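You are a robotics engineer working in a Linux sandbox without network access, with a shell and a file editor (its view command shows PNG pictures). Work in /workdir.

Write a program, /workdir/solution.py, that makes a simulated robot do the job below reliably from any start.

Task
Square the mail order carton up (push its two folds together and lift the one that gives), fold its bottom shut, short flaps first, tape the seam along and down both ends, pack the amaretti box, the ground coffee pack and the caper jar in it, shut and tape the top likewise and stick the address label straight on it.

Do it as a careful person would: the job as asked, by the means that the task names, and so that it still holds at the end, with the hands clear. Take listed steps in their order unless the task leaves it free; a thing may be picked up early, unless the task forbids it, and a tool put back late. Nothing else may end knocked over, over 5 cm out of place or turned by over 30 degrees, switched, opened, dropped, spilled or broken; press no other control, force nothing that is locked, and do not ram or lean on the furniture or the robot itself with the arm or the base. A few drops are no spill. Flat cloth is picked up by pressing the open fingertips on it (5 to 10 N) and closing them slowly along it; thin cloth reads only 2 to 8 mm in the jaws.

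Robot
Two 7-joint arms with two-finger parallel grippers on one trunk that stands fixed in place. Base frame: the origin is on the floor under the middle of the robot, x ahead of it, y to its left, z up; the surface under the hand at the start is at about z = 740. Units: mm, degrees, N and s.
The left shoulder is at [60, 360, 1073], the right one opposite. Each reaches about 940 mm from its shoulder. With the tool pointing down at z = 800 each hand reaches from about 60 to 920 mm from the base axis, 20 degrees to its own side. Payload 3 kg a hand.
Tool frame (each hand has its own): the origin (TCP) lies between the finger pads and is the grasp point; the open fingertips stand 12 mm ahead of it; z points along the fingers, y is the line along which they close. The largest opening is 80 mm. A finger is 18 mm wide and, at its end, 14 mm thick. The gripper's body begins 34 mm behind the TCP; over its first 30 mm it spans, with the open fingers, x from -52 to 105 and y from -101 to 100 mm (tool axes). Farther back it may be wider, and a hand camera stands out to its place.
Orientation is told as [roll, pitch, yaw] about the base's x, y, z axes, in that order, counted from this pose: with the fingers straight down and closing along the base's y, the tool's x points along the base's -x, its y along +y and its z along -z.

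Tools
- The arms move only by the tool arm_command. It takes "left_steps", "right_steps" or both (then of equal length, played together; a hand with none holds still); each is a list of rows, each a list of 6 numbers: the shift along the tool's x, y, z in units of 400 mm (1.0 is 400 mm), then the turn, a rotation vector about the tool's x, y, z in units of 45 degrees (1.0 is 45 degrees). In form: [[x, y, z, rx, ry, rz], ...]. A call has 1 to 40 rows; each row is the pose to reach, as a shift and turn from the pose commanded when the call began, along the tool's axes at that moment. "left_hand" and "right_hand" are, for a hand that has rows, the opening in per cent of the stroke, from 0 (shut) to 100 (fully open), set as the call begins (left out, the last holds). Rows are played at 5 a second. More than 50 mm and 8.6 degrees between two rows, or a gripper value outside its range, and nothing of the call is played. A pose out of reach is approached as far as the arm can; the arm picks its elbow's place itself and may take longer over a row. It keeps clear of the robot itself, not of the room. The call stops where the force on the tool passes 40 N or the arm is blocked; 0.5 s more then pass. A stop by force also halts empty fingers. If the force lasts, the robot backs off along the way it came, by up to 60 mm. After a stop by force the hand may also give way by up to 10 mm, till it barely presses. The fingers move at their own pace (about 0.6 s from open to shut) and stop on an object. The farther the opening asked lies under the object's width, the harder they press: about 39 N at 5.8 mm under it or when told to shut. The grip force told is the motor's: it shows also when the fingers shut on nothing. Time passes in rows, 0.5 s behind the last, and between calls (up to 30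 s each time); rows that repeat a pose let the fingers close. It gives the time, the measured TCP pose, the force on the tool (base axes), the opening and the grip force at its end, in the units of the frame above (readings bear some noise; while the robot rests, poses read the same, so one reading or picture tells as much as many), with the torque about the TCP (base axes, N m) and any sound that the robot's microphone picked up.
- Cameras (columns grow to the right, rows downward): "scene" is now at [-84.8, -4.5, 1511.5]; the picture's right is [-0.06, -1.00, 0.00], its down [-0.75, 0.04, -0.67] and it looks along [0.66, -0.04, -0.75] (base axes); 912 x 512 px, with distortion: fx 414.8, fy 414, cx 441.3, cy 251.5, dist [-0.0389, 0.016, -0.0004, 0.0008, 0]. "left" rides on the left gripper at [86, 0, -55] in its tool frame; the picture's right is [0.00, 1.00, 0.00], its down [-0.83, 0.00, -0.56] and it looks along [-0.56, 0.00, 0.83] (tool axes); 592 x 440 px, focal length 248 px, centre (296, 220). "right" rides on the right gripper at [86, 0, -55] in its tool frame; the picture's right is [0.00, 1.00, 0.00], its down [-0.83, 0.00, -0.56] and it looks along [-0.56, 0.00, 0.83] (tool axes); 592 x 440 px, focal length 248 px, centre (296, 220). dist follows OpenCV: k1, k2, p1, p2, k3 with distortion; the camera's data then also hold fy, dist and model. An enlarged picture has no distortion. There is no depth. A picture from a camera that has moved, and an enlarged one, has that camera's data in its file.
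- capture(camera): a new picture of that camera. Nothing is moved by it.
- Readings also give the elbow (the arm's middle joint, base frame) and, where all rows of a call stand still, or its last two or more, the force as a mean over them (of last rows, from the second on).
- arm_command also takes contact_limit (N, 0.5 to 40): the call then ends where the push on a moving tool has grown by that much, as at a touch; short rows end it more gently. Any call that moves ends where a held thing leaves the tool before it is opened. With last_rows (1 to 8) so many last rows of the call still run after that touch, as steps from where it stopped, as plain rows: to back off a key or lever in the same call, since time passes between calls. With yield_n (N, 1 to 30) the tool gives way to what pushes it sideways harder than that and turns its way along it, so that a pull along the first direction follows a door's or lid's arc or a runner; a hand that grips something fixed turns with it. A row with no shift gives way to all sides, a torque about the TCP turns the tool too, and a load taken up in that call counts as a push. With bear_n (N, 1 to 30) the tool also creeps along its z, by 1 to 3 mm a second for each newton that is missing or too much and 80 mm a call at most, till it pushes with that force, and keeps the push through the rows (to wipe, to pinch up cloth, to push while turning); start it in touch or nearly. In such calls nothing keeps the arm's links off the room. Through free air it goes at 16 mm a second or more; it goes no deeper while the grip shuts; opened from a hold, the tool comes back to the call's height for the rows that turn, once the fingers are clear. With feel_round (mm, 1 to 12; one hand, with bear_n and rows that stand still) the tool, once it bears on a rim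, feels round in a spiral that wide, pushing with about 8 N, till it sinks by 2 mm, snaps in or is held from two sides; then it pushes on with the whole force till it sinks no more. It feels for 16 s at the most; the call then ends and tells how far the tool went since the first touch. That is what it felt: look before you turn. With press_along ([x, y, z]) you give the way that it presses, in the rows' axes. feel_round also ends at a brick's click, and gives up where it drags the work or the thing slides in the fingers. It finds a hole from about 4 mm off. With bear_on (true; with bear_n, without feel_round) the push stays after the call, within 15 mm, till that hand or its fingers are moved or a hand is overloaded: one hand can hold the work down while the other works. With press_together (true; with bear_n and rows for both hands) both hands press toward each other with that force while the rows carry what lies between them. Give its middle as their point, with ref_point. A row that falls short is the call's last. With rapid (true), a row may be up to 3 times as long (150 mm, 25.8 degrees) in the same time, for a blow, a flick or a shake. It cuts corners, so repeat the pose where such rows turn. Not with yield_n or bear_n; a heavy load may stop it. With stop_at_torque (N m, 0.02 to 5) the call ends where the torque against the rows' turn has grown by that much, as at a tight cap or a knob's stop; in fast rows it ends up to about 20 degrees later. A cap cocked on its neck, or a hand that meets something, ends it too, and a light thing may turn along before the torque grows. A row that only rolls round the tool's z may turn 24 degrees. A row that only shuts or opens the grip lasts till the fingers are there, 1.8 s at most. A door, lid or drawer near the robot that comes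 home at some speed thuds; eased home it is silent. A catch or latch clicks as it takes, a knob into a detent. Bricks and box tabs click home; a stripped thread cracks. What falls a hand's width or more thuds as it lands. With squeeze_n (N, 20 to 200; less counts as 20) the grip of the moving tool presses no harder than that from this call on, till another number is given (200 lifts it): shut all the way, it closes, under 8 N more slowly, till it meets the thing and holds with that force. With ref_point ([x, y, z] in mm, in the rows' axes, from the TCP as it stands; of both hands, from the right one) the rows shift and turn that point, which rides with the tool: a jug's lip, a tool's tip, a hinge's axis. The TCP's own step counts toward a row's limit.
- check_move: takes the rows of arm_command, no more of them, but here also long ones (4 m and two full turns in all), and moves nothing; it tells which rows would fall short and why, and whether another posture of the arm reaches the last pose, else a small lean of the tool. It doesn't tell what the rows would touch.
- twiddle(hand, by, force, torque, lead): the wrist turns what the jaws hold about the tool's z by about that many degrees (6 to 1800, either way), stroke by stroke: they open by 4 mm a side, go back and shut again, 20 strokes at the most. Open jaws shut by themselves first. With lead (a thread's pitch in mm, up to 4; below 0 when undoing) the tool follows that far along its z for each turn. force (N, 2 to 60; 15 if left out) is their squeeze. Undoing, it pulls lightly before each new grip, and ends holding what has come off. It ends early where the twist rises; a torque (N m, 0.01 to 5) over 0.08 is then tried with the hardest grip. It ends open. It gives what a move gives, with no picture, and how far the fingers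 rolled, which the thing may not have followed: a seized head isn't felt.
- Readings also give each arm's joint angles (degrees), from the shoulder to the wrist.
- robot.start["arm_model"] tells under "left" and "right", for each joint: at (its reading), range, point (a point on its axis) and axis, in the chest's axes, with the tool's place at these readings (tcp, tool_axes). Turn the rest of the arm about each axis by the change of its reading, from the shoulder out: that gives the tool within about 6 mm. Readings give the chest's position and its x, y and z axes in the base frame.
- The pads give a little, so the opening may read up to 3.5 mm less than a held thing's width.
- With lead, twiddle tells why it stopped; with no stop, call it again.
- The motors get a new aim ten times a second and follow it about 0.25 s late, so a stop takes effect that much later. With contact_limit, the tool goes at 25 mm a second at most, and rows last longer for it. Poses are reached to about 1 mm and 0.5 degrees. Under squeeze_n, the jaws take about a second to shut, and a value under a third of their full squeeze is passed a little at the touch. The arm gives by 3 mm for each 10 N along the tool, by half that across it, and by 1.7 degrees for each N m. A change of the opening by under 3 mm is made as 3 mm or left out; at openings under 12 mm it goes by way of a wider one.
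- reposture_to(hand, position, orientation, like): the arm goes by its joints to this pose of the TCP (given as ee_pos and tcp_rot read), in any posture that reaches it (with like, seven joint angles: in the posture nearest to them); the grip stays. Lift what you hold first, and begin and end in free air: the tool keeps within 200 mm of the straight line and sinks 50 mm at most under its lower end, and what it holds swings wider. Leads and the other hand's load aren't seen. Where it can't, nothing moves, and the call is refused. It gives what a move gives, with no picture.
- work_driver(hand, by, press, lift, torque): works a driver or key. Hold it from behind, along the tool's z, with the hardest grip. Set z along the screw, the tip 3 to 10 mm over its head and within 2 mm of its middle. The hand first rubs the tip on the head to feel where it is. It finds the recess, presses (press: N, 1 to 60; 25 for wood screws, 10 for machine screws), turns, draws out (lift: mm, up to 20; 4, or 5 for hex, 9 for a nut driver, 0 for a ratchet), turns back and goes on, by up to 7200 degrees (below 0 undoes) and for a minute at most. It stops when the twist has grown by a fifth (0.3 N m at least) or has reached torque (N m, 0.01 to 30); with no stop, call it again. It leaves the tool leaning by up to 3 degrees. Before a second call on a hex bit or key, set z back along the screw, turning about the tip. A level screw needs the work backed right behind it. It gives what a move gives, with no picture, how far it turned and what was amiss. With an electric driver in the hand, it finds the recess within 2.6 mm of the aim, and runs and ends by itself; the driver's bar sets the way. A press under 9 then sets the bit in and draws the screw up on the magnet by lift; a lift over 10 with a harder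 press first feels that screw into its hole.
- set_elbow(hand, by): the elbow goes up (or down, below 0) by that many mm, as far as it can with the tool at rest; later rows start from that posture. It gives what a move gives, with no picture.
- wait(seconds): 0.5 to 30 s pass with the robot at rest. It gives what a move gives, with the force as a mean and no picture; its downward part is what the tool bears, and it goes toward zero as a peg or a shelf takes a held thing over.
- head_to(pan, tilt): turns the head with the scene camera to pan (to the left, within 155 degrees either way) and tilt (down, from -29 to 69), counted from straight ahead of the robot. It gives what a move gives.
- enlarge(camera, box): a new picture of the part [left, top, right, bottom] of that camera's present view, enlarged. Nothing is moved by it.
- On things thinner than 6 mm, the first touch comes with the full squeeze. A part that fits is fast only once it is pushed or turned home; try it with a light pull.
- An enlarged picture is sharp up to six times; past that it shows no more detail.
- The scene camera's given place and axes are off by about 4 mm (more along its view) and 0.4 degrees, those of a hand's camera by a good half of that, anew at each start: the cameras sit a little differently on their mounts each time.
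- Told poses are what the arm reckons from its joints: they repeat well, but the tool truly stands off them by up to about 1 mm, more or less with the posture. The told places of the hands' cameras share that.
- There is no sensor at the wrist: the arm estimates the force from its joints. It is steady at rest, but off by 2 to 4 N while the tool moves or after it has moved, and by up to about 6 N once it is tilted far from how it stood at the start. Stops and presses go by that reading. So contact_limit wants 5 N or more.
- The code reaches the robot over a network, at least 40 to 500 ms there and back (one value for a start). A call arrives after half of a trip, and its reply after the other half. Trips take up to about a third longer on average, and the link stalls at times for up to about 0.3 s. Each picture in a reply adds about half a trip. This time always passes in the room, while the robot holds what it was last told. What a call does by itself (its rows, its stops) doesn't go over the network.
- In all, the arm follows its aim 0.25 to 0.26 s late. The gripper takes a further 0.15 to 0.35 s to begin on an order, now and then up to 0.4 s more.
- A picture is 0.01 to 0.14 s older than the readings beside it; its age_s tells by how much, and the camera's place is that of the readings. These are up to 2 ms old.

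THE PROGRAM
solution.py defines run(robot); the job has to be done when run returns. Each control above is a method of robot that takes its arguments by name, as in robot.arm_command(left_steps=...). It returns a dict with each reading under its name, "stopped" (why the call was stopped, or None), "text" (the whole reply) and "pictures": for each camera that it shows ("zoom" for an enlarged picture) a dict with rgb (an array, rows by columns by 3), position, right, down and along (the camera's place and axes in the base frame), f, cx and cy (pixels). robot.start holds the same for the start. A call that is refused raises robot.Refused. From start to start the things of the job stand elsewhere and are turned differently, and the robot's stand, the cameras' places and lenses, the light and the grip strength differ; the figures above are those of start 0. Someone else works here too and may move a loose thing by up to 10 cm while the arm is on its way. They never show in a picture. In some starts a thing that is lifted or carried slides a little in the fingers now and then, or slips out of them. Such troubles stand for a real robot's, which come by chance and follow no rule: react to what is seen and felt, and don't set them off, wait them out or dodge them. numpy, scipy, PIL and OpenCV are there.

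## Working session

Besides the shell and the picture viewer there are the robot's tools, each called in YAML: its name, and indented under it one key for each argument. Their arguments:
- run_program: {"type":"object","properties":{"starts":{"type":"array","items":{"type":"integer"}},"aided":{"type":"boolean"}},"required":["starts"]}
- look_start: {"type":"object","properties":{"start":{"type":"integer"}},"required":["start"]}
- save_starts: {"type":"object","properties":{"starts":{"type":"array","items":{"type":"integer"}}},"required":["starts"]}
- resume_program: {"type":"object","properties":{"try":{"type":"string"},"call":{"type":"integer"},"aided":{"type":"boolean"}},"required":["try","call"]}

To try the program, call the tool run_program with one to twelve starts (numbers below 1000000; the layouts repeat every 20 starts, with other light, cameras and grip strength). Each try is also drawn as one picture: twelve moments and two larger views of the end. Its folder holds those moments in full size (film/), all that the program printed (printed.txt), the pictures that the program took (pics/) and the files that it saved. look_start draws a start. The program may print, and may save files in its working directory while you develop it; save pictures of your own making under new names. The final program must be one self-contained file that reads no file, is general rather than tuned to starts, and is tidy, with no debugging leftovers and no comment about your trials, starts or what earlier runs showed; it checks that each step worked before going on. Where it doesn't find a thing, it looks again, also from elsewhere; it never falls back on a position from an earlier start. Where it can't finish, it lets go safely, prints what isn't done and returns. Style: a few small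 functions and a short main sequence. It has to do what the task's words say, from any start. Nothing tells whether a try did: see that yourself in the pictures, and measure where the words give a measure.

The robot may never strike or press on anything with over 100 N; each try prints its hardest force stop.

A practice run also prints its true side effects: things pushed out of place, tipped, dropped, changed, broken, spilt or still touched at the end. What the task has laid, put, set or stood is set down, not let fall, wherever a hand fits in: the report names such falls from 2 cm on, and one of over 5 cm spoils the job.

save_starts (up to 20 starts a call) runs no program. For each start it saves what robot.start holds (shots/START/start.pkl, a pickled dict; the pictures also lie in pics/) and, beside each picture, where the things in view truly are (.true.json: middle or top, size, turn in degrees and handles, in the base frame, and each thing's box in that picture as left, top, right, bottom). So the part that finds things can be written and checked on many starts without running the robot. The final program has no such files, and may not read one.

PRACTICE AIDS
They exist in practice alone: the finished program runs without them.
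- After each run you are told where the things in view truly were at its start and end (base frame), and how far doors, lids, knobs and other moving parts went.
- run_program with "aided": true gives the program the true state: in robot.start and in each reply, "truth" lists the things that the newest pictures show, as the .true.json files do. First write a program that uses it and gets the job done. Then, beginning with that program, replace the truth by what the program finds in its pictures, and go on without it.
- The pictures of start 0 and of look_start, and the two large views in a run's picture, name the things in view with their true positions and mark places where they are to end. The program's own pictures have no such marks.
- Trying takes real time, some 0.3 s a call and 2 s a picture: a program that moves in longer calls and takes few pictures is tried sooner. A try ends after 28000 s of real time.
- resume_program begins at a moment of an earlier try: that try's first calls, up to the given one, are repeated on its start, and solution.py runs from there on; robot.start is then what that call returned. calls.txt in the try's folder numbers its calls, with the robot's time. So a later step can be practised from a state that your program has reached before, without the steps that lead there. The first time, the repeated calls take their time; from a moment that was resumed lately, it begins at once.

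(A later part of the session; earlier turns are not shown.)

```bash
cd /workdir && ls && cat mk.sh && wc -l src/*.py && ls runs | tail -5
```

```text
__pycache__
chk.py
chk2.py
chk3.py
cls.py
cstat.py
dev.py
ed.py
geo.py
kin.py
last.sh
lay.py
lays.py
lg.sh
lib0.py
main.py
mk.sh
mont.py
pic.py
pics
pv.py
runs
shots
solution.py
src
src_054
src_055
src_057
start0
t1.py
t2.py
t3.py
t4.py
t5.py
t6.py
tab.py
tplan.py
tv1.py
tv2.py
v
#!/bin/bash
# mk.sh [until] [from_run after_step]: builds solution.py with the dev overlay
cd /workdir; cat src/[a-f]_*.py > main.py; cat main.py dev.py > solution.py
echo "UNTIL='${1:-}'" >> solution.py
if [ -n "$2" ]; then C=$(grep -- "-- done $3 at" runs/$2/log.txt | awk '{print $NF}'); echo "FROM=('$2','$3'); CALL0=$C" >> solution.py; echo "resume $2 call $C"; else echo "FROM=None; CALL0=0" >> solution.py; fi
[ -f extra.py ] && cat extra.py >> solution.py
python3 -m py_compile solution.py
  159 src/a_geometry.py
  182 src/b_vision.py
  124 src/c_motion.py
  208 src/d_plan.py
  568 src/e_steps.py
   28 src/f_main.py
 1269 total
057_start3
058_start0
059_start0
060_start0
061_start0
```

```bash
cd /workdir && cat src/a_geometry.py src/b_vision.py
```

```text
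"""Sets up a mail order carton, packs it, tapes it and labels it. Lengths are in mm, angles in degrees."""
from contextlib import suppress
from dataclasses import dataclass

import cv2
import numpy as np
from scipy.spatial.transform import Rotation

X, Y, Z = np.eye(3)
LEFT, RIGHT = "left", "right"
SIDE = {LEFT: 1, RIGHT: -1}
DOWN = np.diag([-1.0, 1.0, -1.0])  # tool axes with the fingers down, closing along y
TABLE = 740
TIP = 12  # from the TCP to the fingertips

# The carton: half its length and width between the creases, its walls' and flaps' height.
LENGTH, WIDTH, WALL, FLAP = 112, 76.5, 112, 75
GOODS = {  # colour, size
    "amaretti box": ("red", (100, 52, 50)),
    "ground coffee pack": ("green", (90, 48, 45)),
    "caper jar": ("gold", (52, 52, 60)),
}


class Trouble(Exception):
    """A step did not go as it should."""


class OutOfReach(Trouble):
    """An arm fell short of its aim."""


def require(condition, complaint):
    if not condition:
        raise Trouble(complaint)


# ---------------------------------------------------------------- geometry

def sin(angle):
    return np.sin(np.radians(angle))


def cos(angle):
    return np.cos(np.radians(angle))


def wrap(angle, period=360, around=0):
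    return (angle - around + period / 2) % period - period / 2 + around


def turn(axis, angle):
    return Rotation.from_rotvec(np.multiply(axis, angle), degrees=True).as_matrix()


def rotvec(matrix):
    return Rotation.from_matrix(matrix).as_rotvec(degrees=True)


def distance(a, b):
    return np.linalg.norm(np.subtract(a, b), axis=-1)


@dataclass(frozen=True)
class Place:
    """A point of the table and a heading; its own coordinates are along, across (to the left) and up."""
    x: float
    y: float
    yaw: float = 0.0

    @property
    def xy(self):
        return np.array([self.x, self.y])

    @property
    def axes(self):
        c, s = cos(self.yaw), sin(self.yaw)
        return np.array([[c, -s, 0], [s, c, 0], [0, 0, 1]])

    def world(self, points):
        return np.asarray(points) @ self.axes.T + (self.x, self.y, TABLE)

    def local(self, points):
        return (np.asarray(points) - (self.x, self.y, TABLE)) @ self.axes

    def moved(self, along=0, across=0, yaw=0):
        return Place(*self.world((along, across, 0))[:2], self.yaw + yaw)

    def pose(self, along, across, up, yaw=0, roll=0, pitch=0):
        """The tool pose here: fingers down, turned by yaw, then leaned about this place's own axes."""
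        return self.world((along, across, up)), self.axes @ turn(Y, pitch) @ turn(X, roll) @ turn(Z, yaw) @ DOWN


def between(a, b, count):
    return [Place(*values) for values in np.linspace((a.x, a.y, a.yaw), (b.x, b.y, b.yaw), count)]


def offset(pose, shift=(0, 0, 0), tool=(0, 0, 0)):
    """The pose shifted along the base's axes and along its own."""
    return pose[0] + shift + pose[1] @ tool, pose[1]


def block(along, across, up):
    """The points of a lattice; with two values each, the corners of a block."""
    return np.array([(a, b, c) for a in along for b in across for c in up], float)


def disc(radius, up, along=0, across=0):
    return np.array([(along + radius * cos(a), across + radius * sin(a), z) for a in range(0, 360, 15) for z in up])


def patch(along, across):
    """Points spread over a rectangle."""
    return block(*(np.linspace(a, b, int((b - a) / 12) + 2) for a, b in (along, across)), [0])


def gap(points, place, along, across):
    """How far the nearest of the points lies outside a rectangle of that place (below 0: inside)."""
    low, high = np.transpose([along, across])
    out = np.abs(place.local(points)[:, :2] - (low + high) / 2) - (high - low) / 2
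    return (np.linalg.norm(np.maximum(out, 0), axis=1) + np.minimum(out.max(axis=1), 0)).min()


# ---------------------------------------------------------------- shapes, each a list of convex parts

def carton_shape(shear, short=0, long=0, upright=False):
    """The standing carton, its upper flaps folded in by these angles; upright: on its shut bottom."""
    base, lower = (2, 90) if upright else (FLAP, 0)
    slant = np.array([cos(shear), sin(shear), 0])
    parts = []
    for side in (1, -1):
        end = side * LENGTH * X, (WIDTH - 1) * slant, side * np.cross(slant, Z), short, 4
        flank = side * WIDTH * slant, (LENGTH - 1) * X, side * Y, long, 0
        for middle, half, out, upper, sunk in (end, flank):
            corners = middle + block((-1, 1), (-1.7, 1.7), [0]) @ (half, out, Z)
            sheets = [(base, WALL * Z)] + [(level, FLAP * (way * cos(fold) * Z - sin(fold) * out))
                                           for level, way, fold in ((base + sunk, -1, lower), (base + WALL - sunk, 1, upper))]
            parts += [np.r_[corners, corners + extent] + level * Z for level, extent in sheets]
    return parts


def lying_shape(shear):
    """The carton on its front wall; the bottom flaps point across, the left fold lies ahead."""
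    rest = np.array([0, -FLAP - WALL / 2, WIDTH * sin(shear) + 3.5])
    return [part @ turn(X, 90) + rest for part in carton_shape(shear)]


def good_shape(name):
    length, width, height = GOODS[name][1]
    if name == "caper jar":
        return [disc(19.5, (height - 9, height))]  # its lid
    return [block((-length / 2, length / 2), (-width / 2, width / 2), (0, height))]


def label_shape(up):
    return [block((-57, 57), (-38, 38), [up])]


GUN_SHAPE = [disc(35, [56], 36.5, 10), block((-153, -22), (-27.5, -7.5), (9, 37))]  # its red hub and handle


# ---------------------------------------------------------------- vision

ANY = (-9, 9)
CARD, TAPE = ((0.08, 0.29), (-0.52, -0.15), ANY), ((0.27, 0.7), (-9, -0.52), ANY)
COLOURS = {  # ranges of log(red/green), log(blue/green) and log(brightness), each against the table's grey
    "card": [CARD],
    "tape": [TAPE],
    "carton": [CARD, TAPE],
    "red": [((0.55, 9), (-0.45, 9), ANY), ((0.2, 9), (-0.07, 9), (0, 9))],  # plain, and under glare
    "green": [((-9, -0.13), (-0.6, 0.1), ANY)],
    "gold": [((0.08, 0.36), (-9, -0.52), ANY)],
    "white": [((-0.12, 0.12), (-0.2, 0.15), (0.72, 9))],
    "table": [((-0.08, 0.08), (-0.1, 0.1), (-0.7, 0.6))],
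}
FINGER_ROW = 280  # in a hand's picture, the fingers show below this row


class Picture:
    """A camera's picture with its colour cast taken out."""

    def __init__(self, data, on_hand):
        self.origin = np.array(data["position"], float)
        self.axes = np.array([data["right"], data["down"], data["along"]], float)
        self.lens = np.array([[data["f"], 0, data["cx"]], [0, data.get("fy") or data["f"], data["cy"]], [0, 0, 1]])
        rgb = np.ascontiguousarray(data["rgb"][:, :, :3])
        if data.get("dist") is not None:
            rgb = cv2.undistort(rgb, self.lens, np.array(data["dist"], float))
        red, green, blue = np.moveaxis(np.log(cv2.GaussianBlur(rgb.astype(np.float32), (0, 0), 0.8) + 4), 2, 0)
        tones = np.dstack([red - green, blue - green, green])
        samples = tones[::4, ::4].reshape(-1, 3)
        samples = samples[(samples[:, 2] > 3.3) & (samples[:, 2] < 4.8)]
        grey = np.array([0.05, -0.05, 4.2])
        for radius in (0.2, 0.12, 0.08, 0.05):
            near = samples[distance(samples[:, :2], grey[:2]) < radius]
            grey = np.median(near, axis=0) if len(near) else grey
        self.tones = tones - grey
        self.open = np.ones(green.shape, bool)
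        self.open[FINGER_ROW:] = not on_hand
        self.print_size = 7 if on_hand else 3

    def mask(self, colour):
        return np.any([cv2.inRange(self.tones, *np.transpose(ranges).astype(float)) for ranges in COLOURS[colour]], axis=0)

    def carton_mask(self, filled):
        """Card and tape; filled: with the goods or the label that they enclose."""
        mask = self.mask("carton").astype(np.uint8)
        outlines = cv2.findContours(cv2.medianBlur(mask, 3), cv2.RETR_EXTERNAL, cv2.CHAIN_APPROX_SIMPLE)[0]
        return (cv2.drawContours(mask, outlines, -1, 1, cv2.FILLED) if filled else mask) > 0

    def pixels(self, points):
        seen = (points - self.origin) @ self.axes.T @ self.lens.T
        return seen[:, :2] / np.maximum(seen[:, 2:], 20)

    def shows(self, colour, points):
        """Tells for each of these points whether the picture has the colour there."""
        pixels = self.pixels(points).astype(np.float32)[None]
        return cv2.remap(self.mask(colour).astype(np.uint8), pixels, None, cv2.INTER_NEAREST)[0] > 0

    def points(self, pixels, up):
        """Where these pixels lie, if that is so high over the table."""
        rays = np.c_[pixels, np.ones(len(pixels))] @ np.linalg.inv(self.lens).T @ self.axes
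        return self.origin + rays * ((TABLE + up - self.origin[2]) / np.minimum(rays[:, 2:], -0.05))

    def draw(self, parts, place):
        canvas = np.zeros(self.open.shape, np.uint8)
        for part in parts:
            corners = np.round(self.pixels(place.world(part)) * 16).astype(np.int32)
            cv2.fillConvexPoly(canvas, cv2.convexHull(corners), 1, shift=4)
        return canvas

    def blobs(self, colour):
        """The convex outlines of the patches of a colour, largest first. Pale print counts with a patch."""
        mask = self.mask(colour).astype(np.uint8)
        if colour in ("red", "green"):
            reach = np.ones((self.print_size,) * 2)
            mask |= cv2.dilate(cv2.medianBlur(mask, 3), reach) & (self.tones[:, :, 2] > 0.6) & ~self.mask("card")
            mask = cv2.morphologyEx(mask, cv2.MORPH_CLOSE, reach)
        mask = cv2.medianBlur(mask, 3)
        outlines = cv2.findContours(mask, cv2.RETR_EXTERNAL, cv2.CHAIN_APPROX_NONE)[0]
        return sorted((cv2.convexHull(o)[:, 0] for o in outlines if len(o) > 12), key=cv2.contourArea, reverse=True)

    def footprint(self, outline, up):
        """The place, length and width of the least rectangle round an outline at that height."""
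        (x, y), (length, width), yaw = cv2.minAreaRect(self.points(outline, up)[:, :2].astype(np.float32))
        if width > length:
            length, width, yaw = width, length, yaw + 90
        return Place(x, y, wrap(yaw, 180)), length, width

    def filled(self, outlines):
        canvas = np.zeros(self.open.shape, np.uint8)
        for outline in outlines:
            cv2.fillConvexPoly(canvas, outline, 1)
        return canvas > 0

    def fit(self, mask, shape, place, angles=(), step=8.0):
        """Shifts, turns and folds shape(*angles) till it covers the mask best. Gives place, angles and the match."""
        gain = cv2.GaussianBlur(np.where(mask, 1, -1).astype(np.float32), (0, 0), 1.5) * self.open

        def drawn(values):
            return self.draw(shape(*values[3:]), Place(*values[:3]))

        def score(values):
            return gain[drawn(values) > 0].sum()

        values = np.array([place.x, place.y, place.yaw, *angles], float)
        best = score(values)
        moves = np.diag([1, 1] + [0.6] * (len(values) - 2))
        while step > 0.2:
            before = best
            for move in (*moves, *-moves):
                while (trial := score(values + step * move)) > best:
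                    values, best = values + step * move, trial
            step = step if best > before else step / 2
        inside = drawn(values)
        near = (cv2.dilate(inside, np.ones((15, 15))) > 0) & self.open
        match = (mask & (inside > 0))[near].sum() / max((mask | (inside > 0))[near].sum(), 1)
        return Place(*values[:3]), values[3:], match


def find_block(picture, colour, parts, wanted):
    """The place of a one-coloured convex thing, among the patches that wanted(place) accepts; or None."""
    found = []
    low, high = parts[0].min(axis=0), parts[0].max(axis=0)
    for outline in picture.blobs(colour):
        place, length, width = picture.footprint(outline, (low[2] + high[2]) / 2)
        if wanted(place) and 0.7 < length / (high - low)[0] < 1.9 and 0.7 < width / (high - low)[1] < 2.6:
            mask = picture.filled([outline])
            found += [picture.fit(mask, lambda: parts, place.moved(yaw=yaw)) for yaw in (0, 60, -60)]
    place, _, match = max(found, key=lambda fit: fit[2], default=(None, None, 0))
    return Place(place.x, place.y, wrap(place.yaw, 180)) if match > 0.72 else None


def find_good(picture, name, wanted):
    return find_block(picture, GOODS[name][0], good_shape(name), wanted)


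def find_label(picture, wanted, up=75):
    return find_block(picture, "white", label_shape(up), wanted)


def find_gun(picture, wanted):
    found = []
    outlines = [o for o in picture.blobs("red") if wanted(picture.footprint(o, 30)[0])]
    for outline in outlines:
        hub, length, width = picture.footprint(outline, 56)
        if 42 < width and length < 95:
            for yaw in range(-60, 61, 30):
                guess = Place(hub.x, hub.y, yaw).moved(-37, -10)
                found.append(picture.fit(picture.filled(outlines), lambda: GUN_SHAPE, guess))
    place, _, match = max(found, key=lambda fit: fit[2], default=(None, None, 0))
    return place if match > 0.72 else None


def find_flat_carton(picture, wanted):
    for outline in picture.blobs("card"):
        place, length, width = picture.footprint(outline, 8)
        if wanted(place) and abs(length - 375) < 50 and abs(width - 262) < 50:
            place = Place(place.x, place.y, wrap(place.yaw, 180, 80))
            place, _, match = picture.fit(picture.mask("card"), lambda: lying_shape(2), place)
            if match > 0.8:
                return place
    return None


def find_table(picture):
    """The x of the table's front edge, the y of its left one, and points along the foot of the leaflet behind."""
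    xs, ys = np.arange(200, 1200, 4), np.arange(-700, 700, 4)
    pixels = picture.pixels(block(xs, ys, [TABLE])).astype(np.float32).reshape(len(xs), len(ys), 2)

    def plan(colour):
        mask = cv2.remap(picture.mask(colour).astype(np.uint8), pixels, None, cv2.INTER_NEAREST)
        return cv2.morphologyEx(mask, cv2.MORPH_OPEN, np.ones((5, 5)))

    _, patches, sizes, _ = cv2.connectedComponentsWithStats(plan("table"))
    top = patches == 1 + sizes[1:, cv2.CC_STAT_AREA].argmax()
    front = np.median(xs[top[:, abs(ys) < 300].argmax(axis=0)]) + 10
    left = np.median(ys[::-1][top[abs(xs - front - 200) < 150, ::-1].argmax(axis=1)]) - 10
    paper = plan("white") * (xs > front + 340)[:, None]
    paper[-1] = 1
    return front, left, np.c_[xs[paper.argmax(axis=0)], ys, np.full(len(ys), TABLE)][(ys < 0)][::4]
```

```bash
cd /workdir && cat src/c_motion.py src/d_plan.py
```

```text
# ---------------------------------------------------------------- motion

HOME = {LEFT: (np.array([450, 420, 1100]), DOWN), RIGHT: (np.array([450, -560, 1100]), DOWN)}
EASY_POSTURE = [0, -20, 0, 135, 0, 65, 10]  # joint angles with the elbow up
MID_YAW = {LEFT: -65, RIGHT: 55}  # the middle of each wrist's range


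def coordinates(hand, pose):
    """A pose as position, lean and yaw; going straight between these keeps the wrist in its range."""
    position, axes = pose
    hinge = np.cross(-Z, axes[:, 2])
    lean = hinge / max(np.linalg.norm(hinge), 1e-9) * np.degrees(np.arccos(np.clip(-axes[2, 2], -1, 1)))
    return np.r_[position, lean, wrap(rotvec(turn(lean, -1) @ axes @ DOWN)[2], 360, MID_YAW[hand])]


class Robot:
    """The robot's controls, in terms of tool poses (position, axes) in the base frame."""

    def __init__(self, controls):
        self.controls, self.state = controls, controls.start
        self.aim = {hand: self.pose(hand) for hand in SIDE}
        self.camera_error = {hand: np.zeros(3) for hand in SIDE}  # in tool axes

    def call(self, control, **arguments):
        try:
            self.state = {**self.state, **getattr(self.controls, control)(**arguments)}
        except self.controls.Refused as refusal:
            raise Trouble(f"{control} was refused: {refusal}") from refusal

    def read(self, hand, reading):
        return np.array(self.state[f"{hand}_{reading}"], float)

    def pose(self, hand):
        turned = Rotation.from_euler("xyz", self.read(hand, "tcp_rot"), degrees=True).as_matrix()
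        return self.read(hand, "ee_pos"), turned @ DOWN

    def force(self, hand):
        self.call("wait", seconds=0.5)
        return self.read(hand, "ft_force")

    def picture(self, camera):
        picture = Picture(self.controls.capture(camera=camera)["pictures"][camera], camera in SIDE)
        if camera in SIDE:
            picture.origin -= self.aim[camera][1] @ self.camera_error[camera]
        return picture

    def play(self, paths, step=45, grip=None, **options):
        """Takes the hands through their poses together, in rows of that step. Tells if a touch ended it."""
        legs = np.array([[coordinates(hand, pose) for pose in (self.aim[hand], *path)] for hand, path in paths.items()])
        rows = []
        for start, end in zip(legs.swapaxes(0, 1), legs.swapaxes(0, 1)[1:]):
            swing = distance(start[:, 3:6], end[:, 3:6]) + abs(start[:, 6] - end[:, 6])
            count = max(distance(start[:, :3], end[:, :3]).max() / step, swing.max() / np.clip(step / 2, 3, 8), 0.5)
            rows += list(np.linspace(start, end, int(np.ceil(count)) + 1)[1:])
        if grip is not None:
            options.update({hand + "_hand": min(grip / 0.8, 100) for hand in paths})
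        for first in range(0, len(rows), 40):
            for index, hand in enumerate(paths):
                position, axes = self.aim[hand]
                poses = [(row[index, :3], turn(row[index, 3:6], 1) @ turn(Z, row[index, 6]) @ DOWN)
                         for row in rows[first:first + 40]]
                options[hand + "_steps"] = [np.r_[(p - position) @ axes / 400, rotvec(axes.T @ a) / 45].tolist()
                                            for p, a in poses]
                self.aim[hand] = poses[-1]
            self.call("arm_command", **options)
            short = max(self.settle(hand) for hand in paths)
            if self.state["stopped"]:
                require("contact_limit" in options, f"the arm was stopped: {self.state['stopped']}")
                return True
            if short > 15 and "bear_n" not in options:
                raise OutOfReach("a pose is out of reach")
        return False

    def settle(self, hand):
        """Takes the reached pose for the aim where the arm fell short of it, and tells by how much."""
        position, axes = self.pose(hand)
        shift, swing = distance(position, self.aim[hand][0]), np.linalg.norm(rotvec(axes.T @ self.aim[hand][1]))
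        force, torque = (np.linalg.norm(self.read(hand, "ft_" + load)) for load in ("force", "torque"))
        if self.state["stopped"] or shift > 2.5 + 0.35 * force or swing > 2 + 2 * torque:
            self.aim[hand] = position, axes
            return shift + swing
        return 0

    def move(self, hand, *poses, **options):
        return self.play({hand: poses}, **options)

    def shift(self, hand, by, **options):
        return self.move(hand, offset(self.aim[hand], by), **options)

    def both(self, pose_of, *waypoints, **options):
        return self.play({hand: [pose_of(hand, *point) for point in waypoints] for hand in SIDE}, **options)

    def grip(self, opening, *hands, **options):
        """Sets the opening and tells the narrowest one reached."""
        self.play({hand: [self.aim[hand]] * 8 for hand in hands}, grip=opening, **options)
        return min(self.read(hand, "opening") for hand in hands)

    def rest(self, *hands):
        """Lifts the hands and takes them aside. An arm that falls short, or ends twisted, goes by its joints."""
        lifted = {hand: offset(self.aim[hand], max(0, 1060 - self.aim[hand][0][2]) * Z) for hand in hands}
        with suppress(OutOfReach):
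            self.play({hand: [lifted[hand], HOME[hand]] for hand in hands})
        for hand in hands:
            if distance(self.aim[hand][0], HOME[hand][0]) > 10 or max(abs(self.read(hand, "joint angles")[[2, 4]])) > 30:
                self.call("reposture_to", hand=hand, position=HOME[hand][0].tolist(), orientation=[0, 0, 0], like=EASY_POSTURE)
                self.aim[hand] = self.pose(hand)

    def let_go(self):
        """Opens both hands a little, draws them back along their fingers and takes them aside."""
        for hand in SIDE:
            with suppress(Trouble):
                self.grip(self.read(hand, "opening") + 12, hand)
                self.move(hand, offset(self.aim[hand], 15 * Z, -45 * Z), step=10)
        for hand in SIDE:
            with suppress(Trouble):
                self.rest(hand)


def from_side(place, hand, along, out, up, lean):
    """The pose with the fingertips that far out on the hand's own side, spread lengthwise, leaning in from there."""
    side = SIDE[hand]
    return offset(place.pose(along, side * out, up, yaw=-90 * side, roll=-lean * side), tool=-TIP * Z)


# ---------------------------------------------------------------- where things are, and where to work

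SHOULDER = {LEFT: (60, 360), RIGHT: (60, -360)}
REACH = 775  # from the shoulder, with the fingers down
CARRY = 230  # the TCP's height over the table with goods in the hand


@dataclass
class Bench:
    """What is known of the table and the things on it."""
    front: float
    left: float
    leaflet: np.ndarray
    carton: Place
    gun: Place
    label: Place
    goods: dict
    spot: Place = None  # where the carton is closed
    upright: bool = False  # it stands on its taped bottom

    @property
    def rim(self):
        """The height of the upper flaps' creases."""
        return WALL if self.upright else FLAP + WALL

    def feeder_points(self):
        return self.label.world(np.r_[patch((-42, 85), (-60, 60)), patch((-57, -42), (-38, 38))])

    def gun_points(self):
        parts = disc(54, [0], 36, 10), patch((-153, -22), (-28, -6)), patch((90, 153), (-62, -15))
        return self.gun.world(np.concatenate(parts))

    def low_points(self, without):
        """The feeder and the other goods."""
        others = [good_points(name, place) for name, place in self.goods.items() if name != without]
        return np.concatenate([self.feeder_points(), *others])


def good_points(name, place):
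    length, width, _ = GOODS[name][1]
    if name == "caper jar":
        return place.world(disc(width / 2, [0]))
    return place.world(patch((-length / 2, length / 2), (-width / 2, width / 2)))


def spare_reach(hand, place, along=0, across=0):
    return REACH - distance(place.world((along, across, 0))[:2], SHOULDER[hand])


def within_reach(hand, place, up):
    """The place itself, or the nearest one that the hand can get over at that height."""
    way, limit = place.xy - SHOULDER[hand], np.sqrt((REACH - 56) ** 2 - (up - 100) ** 2) + 75
    return Place(*(SHOULDER[hand] + way * min(1, limit / np.linalg.norm(way))), place.yaw)


def search(finder, what, robot, hand, near, up):
    """Finds a thing with a hand's camera: from over where it should be, then from round about."""
    for along, across in ((0, 0), (-90, 0), (0, 110), (0, -110), (60, 0)):
        with suppress(OutOfReach):
            robot.move(hand, within_reach(hand, near.moved(along, across), up).pose(0, 0, up))
            if (found := finder(robot.picture(hand))) is not None:
                return found
    raise Trouble(f"the {what} is not to be seen")


def within(place, radius):
    return lambda other: distance(other.xy, place.xy) < radius


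def sight_flat_carton(robot, near, yaw=0):
    def finder(picture):
        return find_flat_carton(picture, within(near, 200))
    return search(finder, "flat carton", robot, RIGHT, Place(near.x, near.y, yaw).moved(-10), 370)


def calibrate(robot, near):
    """Sights the flat carton from opposite sides: half the difference is the error of the right hand's camera."""
    first = sight_flat_carton(robot, near)
    second = sight_flat_carton(robot, first, yaw=180)
    error = np.r_[first.xy - second.xy, 0] / 2
    require(np.linalg.norm(error) < 10, "the flat carton has been moved")
    robot.camera_error[RIGHT] += error @ DOWN
    return Place(*(first.xy - error[:2]), first.yaw)


def sight_shape(robot, bench, shape, angles, up):
    """Fits shape(*angles) to the carton from that high over it. Keeps its place and gives the angles."""
    def finder(picture):
        place, fitted, match = picture.fit(picture.carton_mask(bench.upright), shape, bench.carton, angles, step=16)
        return (place, fitted) if match > 0.76 else None
    bench.carton, fitted = search(finder, "carton", robot, RIGHT, Place(bench.carton.x - 20, bench.carton.y), up)
    return fitted


def sight_carton(robot, bench, shear=90, short=0, long=0):
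    """Measures the standing carton, starting from these angles of its walls and upper flaps."""
    def shape(*angles):
        return carton_shape(*angles, bench.upright)
    return sight_shape(robot, bench, shape, (shear, short, long), bench.rim + 285)


def survey(robot):
    """Looks the table over with the head's camera, whose aim is checked by a hand's."""
    for pan, tilt in ((-10, 48), (-20, 42), (5, 42)):
        robot.rest(LEFT, RIGHT)
        robot.call("head_to", pan=pan, tilt=tilt)
        picture = robot.picture("scene")
        front, left, _ = find_table(picture)

        def on_table(place):
            return front < place.x < front + 620 and -1000 < place.y < left

        rough = find_flat_carton(picture, on_table)
        if rough is None:
            continue
        carton = calibrate(robot, rough)
        rays = [place.world(8 * Z) - picture.origin for place in (rough, carton)]
        error = np.cross(*rays) / np.prod(np.linalg.norm(rays, axis=1))
        picture.axes = picture.axes @ Rotation.from_rotvec(error).as_matrix().T
        goods = {name: find_good(picture, name, lambda place: on_table(place) and place.y > carton.y) for name in GOODS}
        gun = find_gun(picture, lambda place: on_table(place) and place.y < carton.y)
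        label = find_label(picture, on_table)
        if None not in (gun, label, *goods.values()):
            return Bench(*find_table(picture), carton, gun, label, goods)
    raise Trouble("not all the things of the job are to be seen")


def choose_spot(bench):
    """A place for the carton with room round it, that both arms and the tape gun can work."""
    feeder, gun = bench.feeder_points(), bench.gun_points()

    def merit(spot):
        room = min(spare_reach(LEFT, spot, 53, 15), spare_reach(LEFT, spot, 0, -43),
                   558 - spare_reach(RIGHT, spot, -317, -195), spare_reach(RIGHT, spot, 189) + 25,  # to work both ends
                   spot.x - bench.front - 90,
                   gap(bench.leaflet, spot, (-165, 165), (-120, 120)),
                   gap(feeder, spot, (-115, 115), (-215, 215)), gap(feeder, spot, (0, 190), (-40, 40)),
                   gap(gun, spot, (-100, 100), (-190, 190)))
        return min(room, 12) - 0.04 * distance(spot.xy, (555, -170))

    return max((Place(x, y, np.clip((640 - x) / 6, 0, 18)) for x in range(480, 660, 5) for y in range(-260, -40, 5)), key=merit)


def opening_zones(start, flat):
    """The rectangles that the flat carton slides through, and that the hands need at its folds."""
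    slide = [(place, (-188, 188), (-134, 134)) for place in between(start, flat, 5)[1:]]
    hands = [(flat, sorted((side * 185, side * out)), (-half, half))
             for side in (1, -1) for out, half in ((245, 103), (322, 15))]
    return slide + hands


def choose_flat_place(bench):
    """Where the flat carton has room to be opened and stood up."""
    start = bench.carton
    fixed = np.concatenate([bench.feeder_points(), bench.gun_points(), bench.leaflet])

    def merit(flat):
        room = min(spare_reach(LEFT, flat, 205), spare_reach(LEFT, flat) + 60, spare_reach(LEFT, flat, 0, 111),
                   flat.x - bench.front - 85, flat.x - 520)
        if room > -30:
            room = min(room, *(gap(fixed, *zone) for zone in opening_zones(start, flat)))
        return min(room, 15) - 0.01 * distance(flat.xy, (570, -215)) - 0.1 * abs(flat.yaw - 90)

    places = (Place(x, y, yaw) for x in range(500, 680, 15) for y in range(-330, -60, 15) for yaw in range(60, 111, 10))
    best = max(places, key=merit)
    return start if merit(start) > merit(best) - 3 else best


def grasp_room(bench, name, grasp, boxed):
    """The room for a hand at this grasp; boxed: with the open carton at its spot."""
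    half = GOODS[name][1][1] / 2 + 33
    room = gap(bench.low_points(name), grasp, (-9, 9), (-half, half))
    if boxed:
        carton = bench.spot.world(patch((-118, 118), (-143, 143)))
        room = min(room, gap(carton, grasp, (-20, 20), (-101, 101)), gap(carton, grasp, (-110, 54), (-16, 16)))
    return room


def choose_grasp(bench, name, hand, boxed):
    """The best place for the hand over one of the goods, and the room it has."""
    place, is_round = bench.goods[name], name == "caper jar"
    yaws = [yaw for yaw in place.yaw + np.arange(-360, 361, 15 if is_round else 180) if -200 < SIDE[hand] * yaw < 45]
    shifts = [0] if boxed or is_round else range(-36, 37, 6)
    best = max((Place(*place.moved(shift).xy, yaw) for shift in shifts for yaw in yaws),
               key=lambda grasp: min(grasp_room(bench, name, grasp, boxed), 15)
               - 0.15 * distance(grasp.xy, place.xy) - 0.01 * abs(SIDE[hand] * grasp.yaw + 45))
    return best, grasp_room(bench, name, best, boxed)


def choose_hand(place):
    return LEFT if spare_reach(LEFT, place) > min(spare_reach(RIGHT, place), -5) else RIGHT


def choose_parking(bench, name, hand, zones):
    """A free place for one of the goods, out of these zones."""
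    others = bench.low_points(name)

    def merit(place):
        own = good_points(name, place)
        room = min(spare_reach(LEFT, place) - 40, spare_reach(hand, place) + 15,
                   place.x - bench.front - 60, bench.left - place.y - 60,
                   grasp_room(bench, name, place, True), gap(others, place, (-70, 70), (-70, 70)),
                   gap(bench.leaflet, place, (-130, 130), (-130, 130)), *(gap(own, *zone) for zone in zones))
        return min(room, 25) - 0.02 * distance(place.xy, bench.goods[name].xy)

    return max((Place(x, y, yaw) for x in range(400, 800, 30) for y in range(40, 420, 30) for yaw in (0, -90)), key=merit)
```

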